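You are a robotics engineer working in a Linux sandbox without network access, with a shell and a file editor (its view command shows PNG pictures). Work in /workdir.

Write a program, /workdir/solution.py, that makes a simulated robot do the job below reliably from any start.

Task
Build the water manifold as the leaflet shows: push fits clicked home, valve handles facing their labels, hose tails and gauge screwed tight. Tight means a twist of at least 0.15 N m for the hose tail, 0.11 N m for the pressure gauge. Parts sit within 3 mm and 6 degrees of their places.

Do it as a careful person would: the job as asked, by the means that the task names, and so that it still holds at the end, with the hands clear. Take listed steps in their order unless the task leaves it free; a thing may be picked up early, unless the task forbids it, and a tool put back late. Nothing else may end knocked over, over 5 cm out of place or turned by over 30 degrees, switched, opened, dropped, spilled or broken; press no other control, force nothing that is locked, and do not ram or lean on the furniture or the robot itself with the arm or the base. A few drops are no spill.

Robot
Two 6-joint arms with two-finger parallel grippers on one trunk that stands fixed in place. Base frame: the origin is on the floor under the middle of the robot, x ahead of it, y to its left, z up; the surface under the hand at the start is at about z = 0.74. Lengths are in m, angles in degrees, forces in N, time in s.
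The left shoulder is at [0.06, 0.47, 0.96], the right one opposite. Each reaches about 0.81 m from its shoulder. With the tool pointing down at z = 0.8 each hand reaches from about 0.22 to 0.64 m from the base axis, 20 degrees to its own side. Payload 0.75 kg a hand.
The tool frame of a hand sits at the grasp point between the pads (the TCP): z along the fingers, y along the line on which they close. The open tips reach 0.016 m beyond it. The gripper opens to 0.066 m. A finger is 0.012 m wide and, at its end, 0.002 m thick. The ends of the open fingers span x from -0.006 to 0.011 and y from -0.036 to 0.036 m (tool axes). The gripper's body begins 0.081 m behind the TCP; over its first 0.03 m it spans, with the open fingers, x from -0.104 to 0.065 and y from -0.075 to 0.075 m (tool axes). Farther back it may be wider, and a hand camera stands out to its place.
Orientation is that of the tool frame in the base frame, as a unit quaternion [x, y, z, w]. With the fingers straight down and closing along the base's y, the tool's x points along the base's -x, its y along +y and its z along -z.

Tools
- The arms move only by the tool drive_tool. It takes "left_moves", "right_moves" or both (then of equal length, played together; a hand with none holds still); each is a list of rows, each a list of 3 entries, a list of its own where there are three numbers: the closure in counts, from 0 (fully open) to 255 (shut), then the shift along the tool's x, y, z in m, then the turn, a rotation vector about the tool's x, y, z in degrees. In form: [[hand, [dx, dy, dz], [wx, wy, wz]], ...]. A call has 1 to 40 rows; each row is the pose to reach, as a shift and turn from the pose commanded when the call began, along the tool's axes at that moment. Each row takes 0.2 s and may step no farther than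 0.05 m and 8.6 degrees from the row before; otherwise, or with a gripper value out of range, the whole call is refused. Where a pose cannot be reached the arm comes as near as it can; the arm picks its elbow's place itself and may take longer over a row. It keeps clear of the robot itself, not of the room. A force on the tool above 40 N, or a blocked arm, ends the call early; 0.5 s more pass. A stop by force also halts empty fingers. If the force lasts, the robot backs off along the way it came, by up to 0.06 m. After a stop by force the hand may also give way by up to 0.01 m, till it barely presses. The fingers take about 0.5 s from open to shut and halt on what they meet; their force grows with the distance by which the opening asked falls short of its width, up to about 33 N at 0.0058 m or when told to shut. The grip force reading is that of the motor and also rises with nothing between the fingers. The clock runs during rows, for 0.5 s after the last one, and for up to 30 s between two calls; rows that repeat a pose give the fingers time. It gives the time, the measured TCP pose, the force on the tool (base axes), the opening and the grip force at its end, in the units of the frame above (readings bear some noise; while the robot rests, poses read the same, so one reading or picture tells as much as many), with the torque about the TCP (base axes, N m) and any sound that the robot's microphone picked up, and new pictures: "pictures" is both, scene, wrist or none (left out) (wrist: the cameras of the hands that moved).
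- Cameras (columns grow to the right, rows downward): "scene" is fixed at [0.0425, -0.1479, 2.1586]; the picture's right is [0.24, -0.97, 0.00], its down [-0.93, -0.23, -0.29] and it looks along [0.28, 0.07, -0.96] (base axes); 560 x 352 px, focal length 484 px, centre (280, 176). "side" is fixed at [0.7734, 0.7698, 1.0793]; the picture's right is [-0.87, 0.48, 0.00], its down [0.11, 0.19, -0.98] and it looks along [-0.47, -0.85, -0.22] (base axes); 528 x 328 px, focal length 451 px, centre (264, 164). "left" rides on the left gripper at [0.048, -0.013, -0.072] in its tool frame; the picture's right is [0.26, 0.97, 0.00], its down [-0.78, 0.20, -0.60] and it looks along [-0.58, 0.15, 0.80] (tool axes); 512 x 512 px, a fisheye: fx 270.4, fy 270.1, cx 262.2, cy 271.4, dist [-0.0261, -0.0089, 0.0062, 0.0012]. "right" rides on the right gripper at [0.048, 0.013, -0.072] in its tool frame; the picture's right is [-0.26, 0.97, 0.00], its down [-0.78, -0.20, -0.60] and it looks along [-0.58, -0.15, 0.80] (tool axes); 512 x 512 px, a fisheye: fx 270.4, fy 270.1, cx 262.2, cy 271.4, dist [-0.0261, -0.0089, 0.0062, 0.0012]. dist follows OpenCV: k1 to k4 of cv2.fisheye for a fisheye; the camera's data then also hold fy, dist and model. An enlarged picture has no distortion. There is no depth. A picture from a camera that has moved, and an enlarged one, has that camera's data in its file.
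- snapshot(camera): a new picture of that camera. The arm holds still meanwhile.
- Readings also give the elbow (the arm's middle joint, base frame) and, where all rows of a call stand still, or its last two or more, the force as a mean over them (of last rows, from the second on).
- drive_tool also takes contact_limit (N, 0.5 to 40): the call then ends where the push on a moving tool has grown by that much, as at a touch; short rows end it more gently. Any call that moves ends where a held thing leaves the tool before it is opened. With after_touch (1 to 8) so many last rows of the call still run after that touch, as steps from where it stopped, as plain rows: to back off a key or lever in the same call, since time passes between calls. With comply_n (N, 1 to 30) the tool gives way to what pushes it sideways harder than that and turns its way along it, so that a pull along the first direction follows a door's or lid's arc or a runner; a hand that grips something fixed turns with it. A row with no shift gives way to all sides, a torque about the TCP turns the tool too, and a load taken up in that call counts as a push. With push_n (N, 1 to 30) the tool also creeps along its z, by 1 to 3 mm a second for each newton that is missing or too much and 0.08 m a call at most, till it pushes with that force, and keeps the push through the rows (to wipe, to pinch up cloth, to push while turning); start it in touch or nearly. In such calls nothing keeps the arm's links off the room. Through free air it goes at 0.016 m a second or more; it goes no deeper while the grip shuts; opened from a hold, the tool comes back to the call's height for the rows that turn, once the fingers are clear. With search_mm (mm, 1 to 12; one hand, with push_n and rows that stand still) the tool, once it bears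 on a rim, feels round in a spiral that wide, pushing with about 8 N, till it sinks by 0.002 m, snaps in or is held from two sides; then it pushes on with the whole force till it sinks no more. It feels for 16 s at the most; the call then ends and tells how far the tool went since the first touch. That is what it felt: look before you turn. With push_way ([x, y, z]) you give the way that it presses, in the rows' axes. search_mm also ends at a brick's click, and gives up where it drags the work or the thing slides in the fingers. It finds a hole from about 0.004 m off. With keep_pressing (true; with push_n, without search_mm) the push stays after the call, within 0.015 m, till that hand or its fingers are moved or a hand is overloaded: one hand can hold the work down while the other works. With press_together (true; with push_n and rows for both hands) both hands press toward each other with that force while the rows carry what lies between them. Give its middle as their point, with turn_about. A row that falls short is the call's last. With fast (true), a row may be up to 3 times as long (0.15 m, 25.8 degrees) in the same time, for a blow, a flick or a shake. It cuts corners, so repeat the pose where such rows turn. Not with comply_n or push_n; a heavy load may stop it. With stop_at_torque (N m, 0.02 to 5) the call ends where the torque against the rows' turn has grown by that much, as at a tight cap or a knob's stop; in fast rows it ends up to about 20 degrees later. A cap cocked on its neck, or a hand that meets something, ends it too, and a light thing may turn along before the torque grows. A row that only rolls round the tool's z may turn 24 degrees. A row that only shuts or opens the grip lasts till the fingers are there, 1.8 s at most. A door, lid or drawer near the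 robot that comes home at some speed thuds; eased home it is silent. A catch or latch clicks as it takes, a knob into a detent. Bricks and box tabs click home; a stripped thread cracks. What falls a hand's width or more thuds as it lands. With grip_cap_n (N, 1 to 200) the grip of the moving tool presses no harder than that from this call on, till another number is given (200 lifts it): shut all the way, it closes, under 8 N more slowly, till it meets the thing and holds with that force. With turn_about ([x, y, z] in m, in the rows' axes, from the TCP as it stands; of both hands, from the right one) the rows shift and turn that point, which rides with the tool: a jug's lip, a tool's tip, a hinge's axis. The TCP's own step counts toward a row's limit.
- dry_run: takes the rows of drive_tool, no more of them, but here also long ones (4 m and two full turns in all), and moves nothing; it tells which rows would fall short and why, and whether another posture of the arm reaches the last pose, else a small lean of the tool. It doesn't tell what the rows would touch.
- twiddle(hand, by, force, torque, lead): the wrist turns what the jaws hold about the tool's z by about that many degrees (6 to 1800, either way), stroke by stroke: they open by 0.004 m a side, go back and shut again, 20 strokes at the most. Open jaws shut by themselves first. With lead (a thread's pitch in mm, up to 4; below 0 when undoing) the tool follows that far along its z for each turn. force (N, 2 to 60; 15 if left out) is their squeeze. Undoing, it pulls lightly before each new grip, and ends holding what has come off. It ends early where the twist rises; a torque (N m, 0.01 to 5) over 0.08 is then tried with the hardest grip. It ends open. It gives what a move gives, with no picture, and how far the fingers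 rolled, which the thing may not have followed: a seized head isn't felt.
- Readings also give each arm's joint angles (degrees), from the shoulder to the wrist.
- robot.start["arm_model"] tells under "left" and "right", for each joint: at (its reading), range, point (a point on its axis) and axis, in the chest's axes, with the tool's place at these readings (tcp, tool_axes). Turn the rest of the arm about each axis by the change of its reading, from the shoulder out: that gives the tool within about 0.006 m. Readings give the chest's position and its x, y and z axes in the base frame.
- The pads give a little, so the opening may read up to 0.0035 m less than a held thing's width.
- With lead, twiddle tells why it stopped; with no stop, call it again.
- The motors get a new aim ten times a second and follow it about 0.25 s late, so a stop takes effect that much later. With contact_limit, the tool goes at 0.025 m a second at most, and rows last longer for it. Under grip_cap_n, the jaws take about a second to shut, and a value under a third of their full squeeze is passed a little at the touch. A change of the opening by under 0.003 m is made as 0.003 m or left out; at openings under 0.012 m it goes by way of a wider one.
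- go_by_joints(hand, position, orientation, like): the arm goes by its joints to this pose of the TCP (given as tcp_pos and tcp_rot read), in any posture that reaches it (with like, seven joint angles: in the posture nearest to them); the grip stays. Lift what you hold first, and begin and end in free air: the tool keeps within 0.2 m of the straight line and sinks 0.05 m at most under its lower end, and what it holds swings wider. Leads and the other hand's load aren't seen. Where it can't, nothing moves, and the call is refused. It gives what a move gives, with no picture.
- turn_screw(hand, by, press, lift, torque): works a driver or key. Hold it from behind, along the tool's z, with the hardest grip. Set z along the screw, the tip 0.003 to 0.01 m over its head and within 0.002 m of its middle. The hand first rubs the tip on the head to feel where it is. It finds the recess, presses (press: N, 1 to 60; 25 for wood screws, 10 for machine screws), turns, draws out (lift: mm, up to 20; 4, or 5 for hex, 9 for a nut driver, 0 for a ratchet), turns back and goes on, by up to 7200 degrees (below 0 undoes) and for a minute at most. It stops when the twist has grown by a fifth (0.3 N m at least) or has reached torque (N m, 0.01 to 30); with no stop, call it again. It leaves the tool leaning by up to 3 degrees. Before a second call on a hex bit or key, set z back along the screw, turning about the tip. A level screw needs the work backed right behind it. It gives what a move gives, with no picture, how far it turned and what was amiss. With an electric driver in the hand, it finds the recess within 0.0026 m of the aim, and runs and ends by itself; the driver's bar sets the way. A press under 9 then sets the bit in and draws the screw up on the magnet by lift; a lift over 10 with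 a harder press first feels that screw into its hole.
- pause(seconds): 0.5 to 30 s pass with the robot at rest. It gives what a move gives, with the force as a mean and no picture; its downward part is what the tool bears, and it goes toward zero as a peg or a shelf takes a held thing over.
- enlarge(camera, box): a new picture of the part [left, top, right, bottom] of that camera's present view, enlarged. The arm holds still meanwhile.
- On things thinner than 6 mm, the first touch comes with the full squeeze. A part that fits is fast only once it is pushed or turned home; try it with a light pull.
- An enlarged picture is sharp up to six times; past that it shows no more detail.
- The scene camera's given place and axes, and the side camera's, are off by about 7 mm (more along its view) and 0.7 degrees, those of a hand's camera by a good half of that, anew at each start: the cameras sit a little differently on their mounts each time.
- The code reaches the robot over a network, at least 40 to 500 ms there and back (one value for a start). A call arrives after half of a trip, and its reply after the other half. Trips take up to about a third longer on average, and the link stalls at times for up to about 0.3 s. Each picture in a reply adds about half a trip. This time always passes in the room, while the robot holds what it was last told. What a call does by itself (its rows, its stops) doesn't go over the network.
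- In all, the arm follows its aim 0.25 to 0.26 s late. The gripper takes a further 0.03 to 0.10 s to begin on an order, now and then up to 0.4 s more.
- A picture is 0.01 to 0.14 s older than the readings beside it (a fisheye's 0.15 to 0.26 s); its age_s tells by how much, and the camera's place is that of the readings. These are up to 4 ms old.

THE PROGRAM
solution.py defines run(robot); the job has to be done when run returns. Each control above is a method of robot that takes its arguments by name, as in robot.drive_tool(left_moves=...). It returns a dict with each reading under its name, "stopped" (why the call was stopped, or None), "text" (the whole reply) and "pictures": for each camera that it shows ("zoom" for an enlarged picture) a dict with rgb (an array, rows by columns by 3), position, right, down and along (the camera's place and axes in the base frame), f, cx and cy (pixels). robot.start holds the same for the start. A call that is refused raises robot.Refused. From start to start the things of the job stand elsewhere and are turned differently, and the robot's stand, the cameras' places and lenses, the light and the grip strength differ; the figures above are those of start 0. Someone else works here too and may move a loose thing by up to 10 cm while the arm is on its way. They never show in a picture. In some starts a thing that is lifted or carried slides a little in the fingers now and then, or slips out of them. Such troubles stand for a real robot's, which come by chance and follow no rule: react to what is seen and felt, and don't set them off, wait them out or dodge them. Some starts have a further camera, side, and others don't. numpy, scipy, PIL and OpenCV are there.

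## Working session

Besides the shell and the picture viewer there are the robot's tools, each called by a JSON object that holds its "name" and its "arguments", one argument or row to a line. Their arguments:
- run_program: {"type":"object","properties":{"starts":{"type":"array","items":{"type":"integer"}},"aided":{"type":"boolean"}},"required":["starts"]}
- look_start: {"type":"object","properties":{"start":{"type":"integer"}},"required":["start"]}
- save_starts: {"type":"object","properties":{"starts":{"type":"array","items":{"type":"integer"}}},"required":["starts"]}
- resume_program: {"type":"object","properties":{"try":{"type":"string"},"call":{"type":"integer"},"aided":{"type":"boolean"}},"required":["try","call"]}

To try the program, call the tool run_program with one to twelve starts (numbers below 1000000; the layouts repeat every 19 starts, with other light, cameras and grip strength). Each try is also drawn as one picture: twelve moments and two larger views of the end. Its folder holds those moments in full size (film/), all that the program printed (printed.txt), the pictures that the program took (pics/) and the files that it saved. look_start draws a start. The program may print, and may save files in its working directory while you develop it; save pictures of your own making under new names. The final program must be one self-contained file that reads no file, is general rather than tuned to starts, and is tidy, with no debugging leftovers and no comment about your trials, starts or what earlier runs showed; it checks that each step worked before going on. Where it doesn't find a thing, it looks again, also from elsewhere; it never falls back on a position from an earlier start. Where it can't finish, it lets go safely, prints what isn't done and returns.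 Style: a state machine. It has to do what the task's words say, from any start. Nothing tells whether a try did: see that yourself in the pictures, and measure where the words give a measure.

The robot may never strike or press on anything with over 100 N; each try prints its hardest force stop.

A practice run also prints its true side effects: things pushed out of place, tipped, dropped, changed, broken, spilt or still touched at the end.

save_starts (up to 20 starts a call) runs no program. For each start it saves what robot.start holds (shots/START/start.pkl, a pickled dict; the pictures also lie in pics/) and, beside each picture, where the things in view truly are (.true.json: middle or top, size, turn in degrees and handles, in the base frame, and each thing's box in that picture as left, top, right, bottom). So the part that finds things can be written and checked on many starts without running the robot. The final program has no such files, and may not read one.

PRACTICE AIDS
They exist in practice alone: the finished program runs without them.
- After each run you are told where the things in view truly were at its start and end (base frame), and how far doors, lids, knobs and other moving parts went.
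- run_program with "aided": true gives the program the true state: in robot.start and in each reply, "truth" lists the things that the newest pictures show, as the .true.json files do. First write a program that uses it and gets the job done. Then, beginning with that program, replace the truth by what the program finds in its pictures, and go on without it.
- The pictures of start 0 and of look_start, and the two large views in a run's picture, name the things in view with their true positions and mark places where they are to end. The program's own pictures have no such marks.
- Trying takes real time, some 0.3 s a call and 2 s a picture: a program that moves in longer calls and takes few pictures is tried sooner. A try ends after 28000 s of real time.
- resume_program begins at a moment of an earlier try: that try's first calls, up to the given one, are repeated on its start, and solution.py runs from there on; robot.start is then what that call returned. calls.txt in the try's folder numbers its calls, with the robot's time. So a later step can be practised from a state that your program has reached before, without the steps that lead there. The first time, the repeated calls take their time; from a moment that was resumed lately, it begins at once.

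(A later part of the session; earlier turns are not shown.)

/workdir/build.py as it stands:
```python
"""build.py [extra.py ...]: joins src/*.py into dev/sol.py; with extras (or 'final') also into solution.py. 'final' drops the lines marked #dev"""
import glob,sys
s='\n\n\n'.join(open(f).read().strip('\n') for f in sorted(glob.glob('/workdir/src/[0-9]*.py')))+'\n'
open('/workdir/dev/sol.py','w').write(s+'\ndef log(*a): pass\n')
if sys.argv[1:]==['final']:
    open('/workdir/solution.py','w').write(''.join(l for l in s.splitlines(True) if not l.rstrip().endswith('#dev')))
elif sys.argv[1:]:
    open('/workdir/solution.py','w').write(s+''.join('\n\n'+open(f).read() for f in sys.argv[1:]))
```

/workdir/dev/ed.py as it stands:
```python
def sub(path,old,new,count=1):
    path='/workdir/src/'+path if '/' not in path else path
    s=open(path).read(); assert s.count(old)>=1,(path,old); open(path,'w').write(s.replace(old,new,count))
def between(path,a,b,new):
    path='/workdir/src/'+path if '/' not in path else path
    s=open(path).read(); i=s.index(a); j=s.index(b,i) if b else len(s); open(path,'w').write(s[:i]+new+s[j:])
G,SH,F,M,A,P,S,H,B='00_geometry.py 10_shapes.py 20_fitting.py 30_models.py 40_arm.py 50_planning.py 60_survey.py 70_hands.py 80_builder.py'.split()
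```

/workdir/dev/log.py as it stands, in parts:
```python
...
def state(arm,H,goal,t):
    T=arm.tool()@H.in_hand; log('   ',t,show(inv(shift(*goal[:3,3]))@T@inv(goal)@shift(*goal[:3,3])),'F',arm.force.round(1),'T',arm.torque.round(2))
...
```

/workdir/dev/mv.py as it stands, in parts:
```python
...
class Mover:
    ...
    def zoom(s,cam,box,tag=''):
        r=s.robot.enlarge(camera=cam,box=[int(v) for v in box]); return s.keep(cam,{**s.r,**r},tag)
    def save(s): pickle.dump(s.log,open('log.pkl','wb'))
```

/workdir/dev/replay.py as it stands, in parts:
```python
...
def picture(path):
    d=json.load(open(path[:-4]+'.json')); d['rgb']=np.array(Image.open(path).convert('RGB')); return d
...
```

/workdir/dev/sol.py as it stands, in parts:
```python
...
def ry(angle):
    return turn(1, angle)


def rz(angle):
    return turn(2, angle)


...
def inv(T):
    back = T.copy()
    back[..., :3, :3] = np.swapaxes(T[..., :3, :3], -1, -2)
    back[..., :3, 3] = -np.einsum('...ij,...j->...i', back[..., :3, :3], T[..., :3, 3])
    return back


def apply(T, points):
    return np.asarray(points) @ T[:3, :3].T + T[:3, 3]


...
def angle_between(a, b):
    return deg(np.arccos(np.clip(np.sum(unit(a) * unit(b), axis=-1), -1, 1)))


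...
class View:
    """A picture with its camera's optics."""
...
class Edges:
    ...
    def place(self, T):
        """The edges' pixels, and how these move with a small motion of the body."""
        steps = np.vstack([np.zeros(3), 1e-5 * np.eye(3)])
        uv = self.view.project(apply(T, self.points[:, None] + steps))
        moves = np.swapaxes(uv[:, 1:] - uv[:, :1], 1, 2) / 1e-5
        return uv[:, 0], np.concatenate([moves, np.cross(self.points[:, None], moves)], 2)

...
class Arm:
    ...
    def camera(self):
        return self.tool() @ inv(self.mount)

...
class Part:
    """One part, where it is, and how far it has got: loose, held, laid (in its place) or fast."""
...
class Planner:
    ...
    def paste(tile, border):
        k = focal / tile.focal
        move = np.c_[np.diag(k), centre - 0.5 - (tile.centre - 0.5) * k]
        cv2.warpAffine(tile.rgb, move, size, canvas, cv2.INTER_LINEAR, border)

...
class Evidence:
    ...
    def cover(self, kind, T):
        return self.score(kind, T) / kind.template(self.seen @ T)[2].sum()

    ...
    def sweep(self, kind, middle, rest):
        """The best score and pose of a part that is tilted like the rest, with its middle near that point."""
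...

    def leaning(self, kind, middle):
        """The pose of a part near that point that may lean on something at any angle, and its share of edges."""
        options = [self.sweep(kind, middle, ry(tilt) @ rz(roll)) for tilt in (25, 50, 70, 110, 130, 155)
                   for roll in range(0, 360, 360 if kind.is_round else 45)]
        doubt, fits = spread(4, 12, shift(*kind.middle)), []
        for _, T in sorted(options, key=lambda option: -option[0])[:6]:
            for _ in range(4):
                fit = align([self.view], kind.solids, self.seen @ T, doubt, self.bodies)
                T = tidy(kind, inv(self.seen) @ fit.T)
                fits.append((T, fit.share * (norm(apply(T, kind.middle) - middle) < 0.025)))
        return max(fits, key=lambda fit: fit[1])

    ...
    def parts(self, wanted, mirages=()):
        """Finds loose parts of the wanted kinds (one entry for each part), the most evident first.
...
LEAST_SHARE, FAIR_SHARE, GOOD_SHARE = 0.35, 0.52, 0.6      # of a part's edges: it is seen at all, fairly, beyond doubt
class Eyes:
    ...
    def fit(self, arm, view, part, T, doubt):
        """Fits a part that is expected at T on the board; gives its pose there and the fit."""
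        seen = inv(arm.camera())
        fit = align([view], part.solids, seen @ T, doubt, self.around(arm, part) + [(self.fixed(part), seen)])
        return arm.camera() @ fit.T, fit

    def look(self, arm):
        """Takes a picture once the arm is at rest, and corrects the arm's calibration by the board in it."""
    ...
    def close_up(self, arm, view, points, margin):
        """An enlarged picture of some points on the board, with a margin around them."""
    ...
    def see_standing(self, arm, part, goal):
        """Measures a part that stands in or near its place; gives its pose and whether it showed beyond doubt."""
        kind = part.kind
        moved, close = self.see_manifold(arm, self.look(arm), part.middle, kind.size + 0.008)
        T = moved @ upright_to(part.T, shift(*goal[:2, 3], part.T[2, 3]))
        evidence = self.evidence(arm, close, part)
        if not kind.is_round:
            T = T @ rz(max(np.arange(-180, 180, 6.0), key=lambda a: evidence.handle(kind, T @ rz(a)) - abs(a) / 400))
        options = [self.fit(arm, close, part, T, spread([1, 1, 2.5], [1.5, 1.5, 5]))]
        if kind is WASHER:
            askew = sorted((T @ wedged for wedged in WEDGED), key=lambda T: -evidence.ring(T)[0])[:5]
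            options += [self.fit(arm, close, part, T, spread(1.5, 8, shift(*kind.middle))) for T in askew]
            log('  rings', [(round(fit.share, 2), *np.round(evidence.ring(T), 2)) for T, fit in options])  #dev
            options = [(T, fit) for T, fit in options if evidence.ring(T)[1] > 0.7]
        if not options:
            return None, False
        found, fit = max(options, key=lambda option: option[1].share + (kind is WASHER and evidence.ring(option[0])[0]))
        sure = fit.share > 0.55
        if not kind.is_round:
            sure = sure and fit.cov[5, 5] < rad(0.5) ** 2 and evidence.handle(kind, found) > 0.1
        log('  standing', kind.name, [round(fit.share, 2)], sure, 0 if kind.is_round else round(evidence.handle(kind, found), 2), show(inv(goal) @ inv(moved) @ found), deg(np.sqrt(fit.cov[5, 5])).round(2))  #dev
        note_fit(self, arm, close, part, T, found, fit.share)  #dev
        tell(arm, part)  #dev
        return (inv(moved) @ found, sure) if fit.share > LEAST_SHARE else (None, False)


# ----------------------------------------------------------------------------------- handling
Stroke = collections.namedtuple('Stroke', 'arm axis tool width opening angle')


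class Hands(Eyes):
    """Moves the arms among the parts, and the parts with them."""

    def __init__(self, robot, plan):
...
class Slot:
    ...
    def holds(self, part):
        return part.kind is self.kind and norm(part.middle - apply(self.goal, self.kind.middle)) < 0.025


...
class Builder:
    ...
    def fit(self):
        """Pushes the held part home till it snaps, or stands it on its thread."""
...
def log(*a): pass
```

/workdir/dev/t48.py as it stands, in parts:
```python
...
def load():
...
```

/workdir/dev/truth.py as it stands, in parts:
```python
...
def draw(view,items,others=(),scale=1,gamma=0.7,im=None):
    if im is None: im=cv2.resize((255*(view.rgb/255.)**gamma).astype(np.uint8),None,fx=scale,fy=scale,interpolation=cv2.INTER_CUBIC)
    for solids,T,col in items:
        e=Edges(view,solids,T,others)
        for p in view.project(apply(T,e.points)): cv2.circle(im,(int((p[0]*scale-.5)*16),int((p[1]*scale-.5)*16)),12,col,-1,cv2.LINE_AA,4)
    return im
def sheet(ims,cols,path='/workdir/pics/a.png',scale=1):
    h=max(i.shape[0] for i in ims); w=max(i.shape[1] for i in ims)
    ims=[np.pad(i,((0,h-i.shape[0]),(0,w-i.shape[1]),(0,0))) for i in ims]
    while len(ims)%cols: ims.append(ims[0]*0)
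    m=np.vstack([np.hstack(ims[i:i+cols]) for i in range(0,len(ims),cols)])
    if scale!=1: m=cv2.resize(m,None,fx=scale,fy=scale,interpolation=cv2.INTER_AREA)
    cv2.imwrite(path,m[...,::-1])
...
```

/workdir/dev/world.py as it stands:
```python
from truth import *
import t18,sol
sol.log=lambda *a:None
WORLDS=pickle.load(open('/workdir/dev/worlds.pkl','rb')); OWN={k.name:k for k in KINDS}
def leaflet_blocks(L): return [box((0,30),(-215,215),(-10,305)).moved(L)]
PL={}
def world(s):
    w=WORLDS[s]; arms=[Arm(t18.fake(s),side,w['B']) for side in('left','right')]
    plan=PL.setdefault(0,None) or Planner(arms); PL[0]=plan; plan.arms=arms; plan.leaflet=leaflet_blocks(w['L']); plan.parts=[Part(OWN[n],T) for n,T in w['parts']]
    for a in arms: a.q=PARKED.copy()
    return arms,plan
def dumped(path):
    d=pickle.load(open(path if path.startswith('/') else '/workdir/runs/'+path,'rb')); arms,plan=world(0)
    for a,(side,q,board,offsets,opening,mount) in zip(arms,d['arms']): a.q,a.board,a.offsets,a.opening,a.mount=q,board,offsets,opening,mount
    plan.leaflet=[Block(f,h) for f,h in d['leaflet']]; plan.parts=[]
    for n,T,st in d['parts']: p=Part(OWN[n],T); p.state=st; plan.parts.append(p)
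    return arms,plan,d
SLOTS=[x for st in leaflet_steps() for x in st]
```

```bash
cd /workdir && cat > dev/zooms.py <<'E'
import glob,sys
from PIL import Image, ImageDraw
def zooms(run):
    R=f'/workdir/runs/{run}/'
    calls=[l.split() for l in open(R+'calls.txt') if 'enlarge' in l]; pics=sorted(glob.glob(R+'pics/*zoom.png'),key=lambda f:int(f.split('/')[-1].split('_')[0]))
    return [(float(c[1]),int(c[0]),p) for c,p in zip(calls,pics)]
def at(run,t): return min(zooms(run),key=lambda z:abs(z[0]-t))
def wide(p):
    n=int(p.split('/')[-1].split('_')[0]); d=p.rsplit('/',1)[0]
    return max((f for f in glob.glob(d+'/*left.png')+glob.glob(d+'/*right.png') if int(f.split('/')[-1].split('_')[0])<n),key=lambda f:int(f.split('/')[-1].split('_')[0]))
if __name__=='__main__':
    sel=[at(a.split(':')[0],float(a.split(':')[1])) for a in sys.argv[1:]]
    W=Image.new('RGB',(360*len(sel),720))
    for k,(t,c,p) in enumerate(sel):
        for r,f in enumerate((p,wide(p))):
            im=Image.open(f).convert('RGB').resize((360,360)).point(lambda v:int(255*(v/255)**0.7)).rotate(180); ImageDraw.Draw(im).text((4,4),f'{f[14:]} {t} call {c}',fill=(255,255,0)); W.paste(im,(k*360,r*360))
    W.save('/workdir/dev/z.png')
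E
python dev/zooms.py 046_start8040:560.1 046_start8043:602.9 046_start8046:560.7 046_start8049:647.4 046_start8055:668; sed -n '/752.7 INJECT/,+14p' runs/046_start8052/log.txt | cut -c1-170; ls runs/046_start8043
```

```text
 752.7 INJECT offer hose tail [  8. -40. 224.]
 755.4 TROUBLE let go for the test
 755.4 ## recover hose tail on the yellow valve
 756.6     path 2 top 0.5 0.2
 758.4 STOP stopped in row 5 (right hand): the force on the tool passed its limit at 40 N (the readings are from after the stop); the commanded pose is now the measured o
 758.4   TEXT stops so far: 1, the hardest at 40 N
 759.9   TEXT stops so far: 1, the hardest at 40 N
 761.3   TEXT stops so far: 1, the hardest at 40 N
 761.3 ## survey hose tail on the yellow valve
 763.8   TEXT stops so far: 1, the hardest at 40 N
 763.8 board [ 0.52 -0.02] [-0.4  0.   0. ] [0.  0.  0.1]
 763.8   found hose tail 604 0.92 0.64 [-37. -69.  50.]
 763.8   found pressure gauge 287 0.79 0.29 [ -33. -384.   30.]
 763.8 survey 14 missing []
 763.8 ## choose hose tail on the yellow valve
calls.pkl
calls.txt
ck0.pkl
ck1.pkl
ck2.pkl
ck3.pkl
ck4.pkl
ck5.pkl
ck6.pkl
film
film.png
fits.png
log.txt
pics
printed.txt
solution.py
trouble145.pkl
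trouble227.pkl
trouble343.pkl
trouble458.pkl
trouble587.pkl
trouble659.pkl
trouble732.pkl
trouble76.pkl
trouble806.pkl
```

View /workdir/dev/z.png

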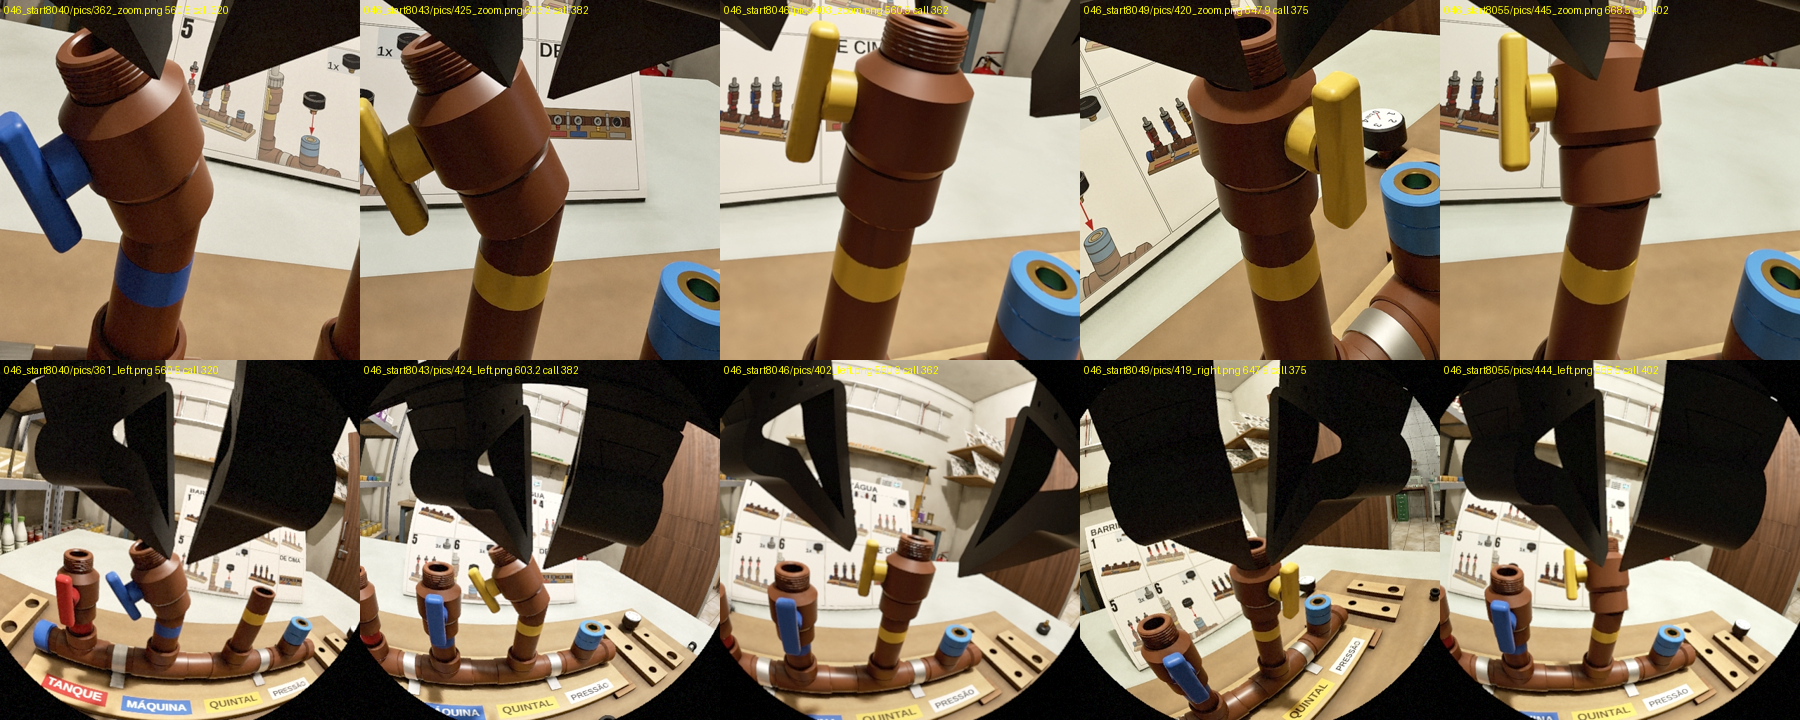

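```bash
cd /workdir && grep -n "def tidy" -A12 src/*.py | cut -d- -f3- ; cat > /tmp/e6.py <<'E'
from ed import *
sub(S,'''    def leaning(self, kind, middle):
        """The pose of a part near that point that may lean on something at any angle, and its share of edges."""
        options = [self.sweep(kind, middle, ry(tilt) @ rz(roll)) for tilt in (25, 50, 70, 110, 130, 155)
''','''    def leaning(self, kind, middle, tilts=(25, 50, 70, 110, 130, 155)):
        """The pose of a part near that point that leans on something at about such a tilt, and its share of edges."""
        options = [self.sweep(kind, middle, ry(tilt) @ rz(roll)) for tilt in tilts
''')
sub(S,"- middle) < 0.025)))","- middle) < 0.03)))")
sub(H,"""        return (inv(moved) @ found, sure) if fit.share > LEAST_SHARE else (None, False)
""",'''        return (inv(moved) @ found, sure) if fit.share > LEAST_SHARE else (None, False)

    def see_hanging(self, arm, part):
        """The same for a part that may have caught askew on the rim of its place."""
        kind, middle = part.kind, part.middle + [0, 0, part.kind.seat / 2]
        evidence = self.evidence(arm, self.close_up(arm, self.look(arm), middle, kind.size + 0.02), part)
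        T, share = evidence.leaning(kind, middle, (6, 20, 36))
        log('  hanging', kind.name, round(share, 2), round(evidence.cover(kind, T), 2), (apply(T, kind.middle) * 1000).round(), angle_between(T[:3, 2], [0, 0, 1]).round())  #dev
        return T, share > FAIR_SHARE and evidence.cover(kind, T) > 0.2
''')
E
PYTHONPATH=dev python /tmp/e6.py && python build.py && cat > dev/t84.py <<'E'
from replay import *
from world import dumped,SLOTS,OWN,world
import zooms,time,sys,re
LINES=[]; sol.log=lambda *a:LINES.append(' '.join(map(str,a))); sol.show=lambda T:''
class Still:
    def enlarge(self,camera,box): return {'pictures':{'zoom':self.zoom}}
def setup(run,t,state):
    zt,c,z=zooms.at(run,t); w=zooms.wide(z); side='left' if 'left' in w else 'right'
    arms,plan=world(0); plan.parts=[]
    for n,T,st,*_ in state['parts']: p=Part(OWN[n],T); p.state=st; plan.parts.append(p)
    for a,v in zip(arms,state['arms']):
        if isinstance(v,dict): vars(a).update(v)
        else: _,a.q,a.board,a.offsets,a.opening,a.mount=v
    arm=arms[side=='right']; C=[x for x in pickle.load(open(f'/workdir/runs/{run}/calls.pkl','rb')) if x[1]==side and x[0]<=zt][-1]
    arm.q,arm.opening=C[3],C[6]; arm.reply={'pictures':{side:picture(w)}}
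    r=Still(); r.zoom=picture(z); H=Hands(r,plan); return H,arm
def probe(H,arm,slot):
    H.plan.parts=[p for p in H.plan.parts if p.state!='held' and not(p.state=='loose' and slot.holds(p))]
    part=Part(slot.kind,slot.perch); H.plan.parts.append(part); t=time.time(); T,sure=H.see_hanging(arm,part); return T,sure,LINES[-1]+f' {sure} {time.time()-t:.1f}s'
if sys.argv[1]=='pos':
    ims=[]
    for run,t,k in (('046_start8040',560.1,5),('046_start8043',602.9,6),('046_start8046',560.7,6),('046_start8049',647.4,6),('046_start8055',668,6)):
        f=max((f for f in glob.glob(f'/workdir/runs/{run}/trouble*.pkl') if int(re.findall(r'trouble(\d+)',f)[0])<t),key=lambda f:int(re.findall(r'trouble(\d+)',f)[0]))
        H,arm=setup(run,t,pickle.load(open(f,'rb'))); T,sure,line=probe(H,arm,SLOTS[k]); print(run,line)
        ims.append(draw(View(H.robot.zoom),[(SLOTS[k].kind.solids,inv(arm.camera())@T,(0,255,0))])[::-1,::-1].copy())
    sheet(ims,5,'/workdir/dev/z.png',0.7)
else:
  for run in sys.argv[1:]:
    for l in open(f'/workdir/runs/{run}/log.txt'):
        if 'CHECKPOINT' in l: ck=l.split()[2]
        if 'EMPTY' in l and 'washer' not in l:
            slot=[s for s in SLOTS if ' '.join(l.split()[2:-4])==s.name][0]
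            H,arm=setup(run,float(l.split()[0])+0.25,pickle.load(open(f'/workdir/runs/{run}/ck{ck}.pkl','rb'))); print(run,probe(H,arm,slot)[2],flush=True)
E
cd dev && (OMP_NUM_THREADS=1 timeout 500 python t84.py 044_start8020 044_start8024 > /tmp/neg1.txt 2>&1 &) ; OMP_NUM_THREADS=1 timeout 300 python t84.py pos
```

```text
src/30_models.py:217:def tidy(kind, T):
    """The same pose, with a round part turned about its axis so that its y is level."""
    if not kind.is_round:
        return T
    tilt = angle_between(T[:3, 2], [0, 0, 1])
    return shift(*T[:3, 3]) @ rz(heading(T[:3, 2])) @ ry(tilt) @ rz(-heading(T[:3, 2]) * (tilt < 20))


def at_rest(kind, T, margin):
    """The pose in which a part that is let down as at T comes to rest, with its middle over the same point."""
    x, y, _ = apply(T, kind.middle)
    turned = pose(T[:3, :3], (0, 0, 0))
    tilts = np.array([rx(a) @ ry(b) for a in (0, -2, 2) for b in (0, -2, 2)])
046_start8040   hanging blue valve 0.75 0.42 [  5.  58. 158.] 31.0 True 1.9s
046_start8043   hanging yellow valve 0.84 0.25 [ 16. -24. 174.] 35.0 True 2.2s
046_start8046   hanging yellow valve 0.73 0.4 [ 13. -44. 178.] 2.0 True 2.0s
046_start8049   hanging yellow valve 0.81 0.25 [  6. -40. 179.] 12.0 True 1.7s
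046_start8055   hanging yellow valve 0.83 0.5 [ 27. -39. 176.] 29.0 True 1.3s
```

View /workdir/dev/z.png

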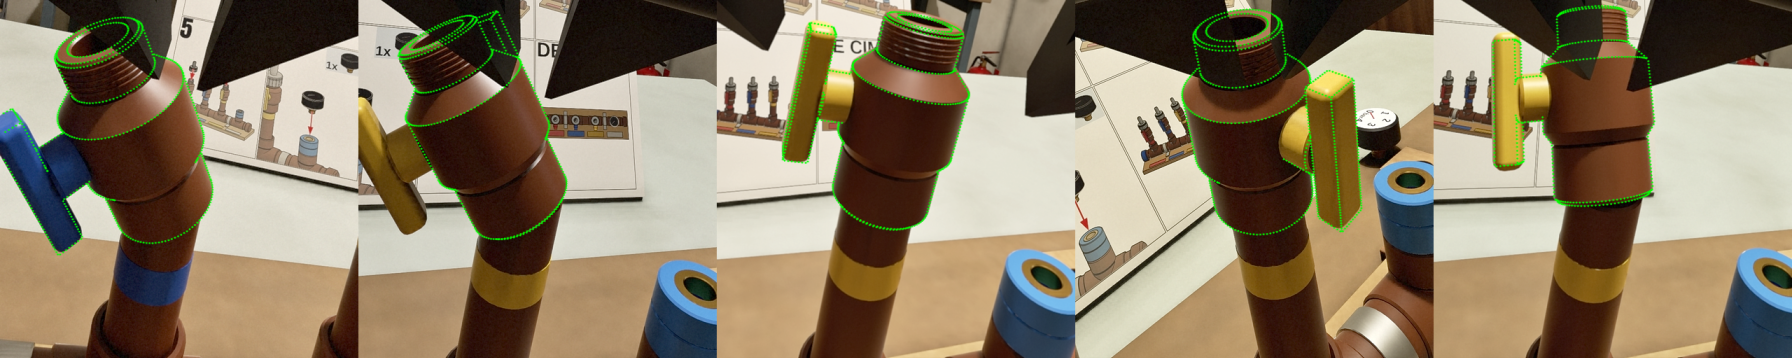

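```bash
cd /workdir && ls && cat /tmp/neg1.txt | tail -30 && wc -l src/*.py
```

```text
__pycache__
build.py
dev
final_v1.py
final_v2.py
final_v3.py
pics
runs
shots
solution.py
src
src_pair
src_v32
src_v34
src_v38
src_v40
src_v43
src_v46
start0
044_start8020   hanging red riser 0.33 -0.33 [ 31. 141. 108.] 45.0 False 1.1s
044_start8020   hanging red riser 0.22 -0.67 [  2. 108.  94.] 7.0 False 1.1s
044_start8020   hanging red riser 0.21 -0.28 [ 28. 118. 106.] 51.0 False 0.8s
044_start8020   hanging blue riser 0.23 -0.57 [25. 40. 85.] 3.0 False 1.2s
044_start8020   hanging blue riser 0.27 -0.58 [ -5.  54. 100.] 4.0 False 1.0s
044_start8020   hanging blue riser 0.22 -0.58 [ 20.  54. 104.] 110.0 False 0.9s
044_start8020   hanging yellow riser 0.25 -0.47 [ -5. -38.  95.] 4.0 False 1.0s
044_start8020   hanging yellow riser 0.22 -0.76 [ 11. -14. 111.] 10.0 False 1.0s
044_start8020   hanging yellow riser 0.24 -0.65 [ 11. -52. 110.] 23.0 False 1.0s
044_start8020   hanging gauge adaptor 0.15 -0.67 [  26. -110.   95.] 25.0 False 1.1s
044_start8020   hanging gauge adaptor 0.14 -0.99 [   9. -120.   68.] 58.0 False 0.9s
044_start8020   hanging gauge adaptor 0.26 -0.93 [  23. -105.   87.] 19.0 False 0.8s
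044_start8020   hanging red valve 0.29 -0.59 [  5. 149. 139.] 52.0 False 1.7s
044_start8020   hanging red valve 0.28 -0.62 [ -7. 119. 127.] 36.0 False 1.5s
044_start8020   hanging red valve 0.33 -0.44 [ 30. 106. 143.] 32.0 False 1.9s
044_start8020   hanging blue valve 0.26 -0.68 [ -4.  27. 159.] 46.0 False 1.9s
044_start8020   hanging blue valve 0.29 -0.7 [  3.  53. 155.] 3.0 False 2.1s
044_start8020   hanging blue valve 0.27 -0.56 [  8.  64. 151.] 50.0 False 1.7s
044_start8020   hanging yellow valve 0.35 -0.73 [ -4. -36. 179.] 30.0 False 1.6s
044_start8020   hanging yellow valve 0.24 -0.87 [  2. -37. 176.] 33.0 False 1.7s
044_start8020   hanging yellow valve 0.32 -0.74 [ -8. -45. 181.] 28.0 False 1.6s
044_start8020   hanging hose tail 0.39 0.05 [  3. -27. 226.] 36.0 False 0.9s
044_start8020   hanging hose tail 0.28 -0.34 [  2. -30. 228.] 35.0 False 0.9s
   113 src/00_geometry.py
   162 src/10_shapes.py
   203 src/20_fitting.py
   246 src/30_models.py
   249 src/40_arm.py
   423 src/50_planning.py
   302 src/60_survey.py
   420 src/70_hands.py
   503 src/80_builder.py
  2621 total
```

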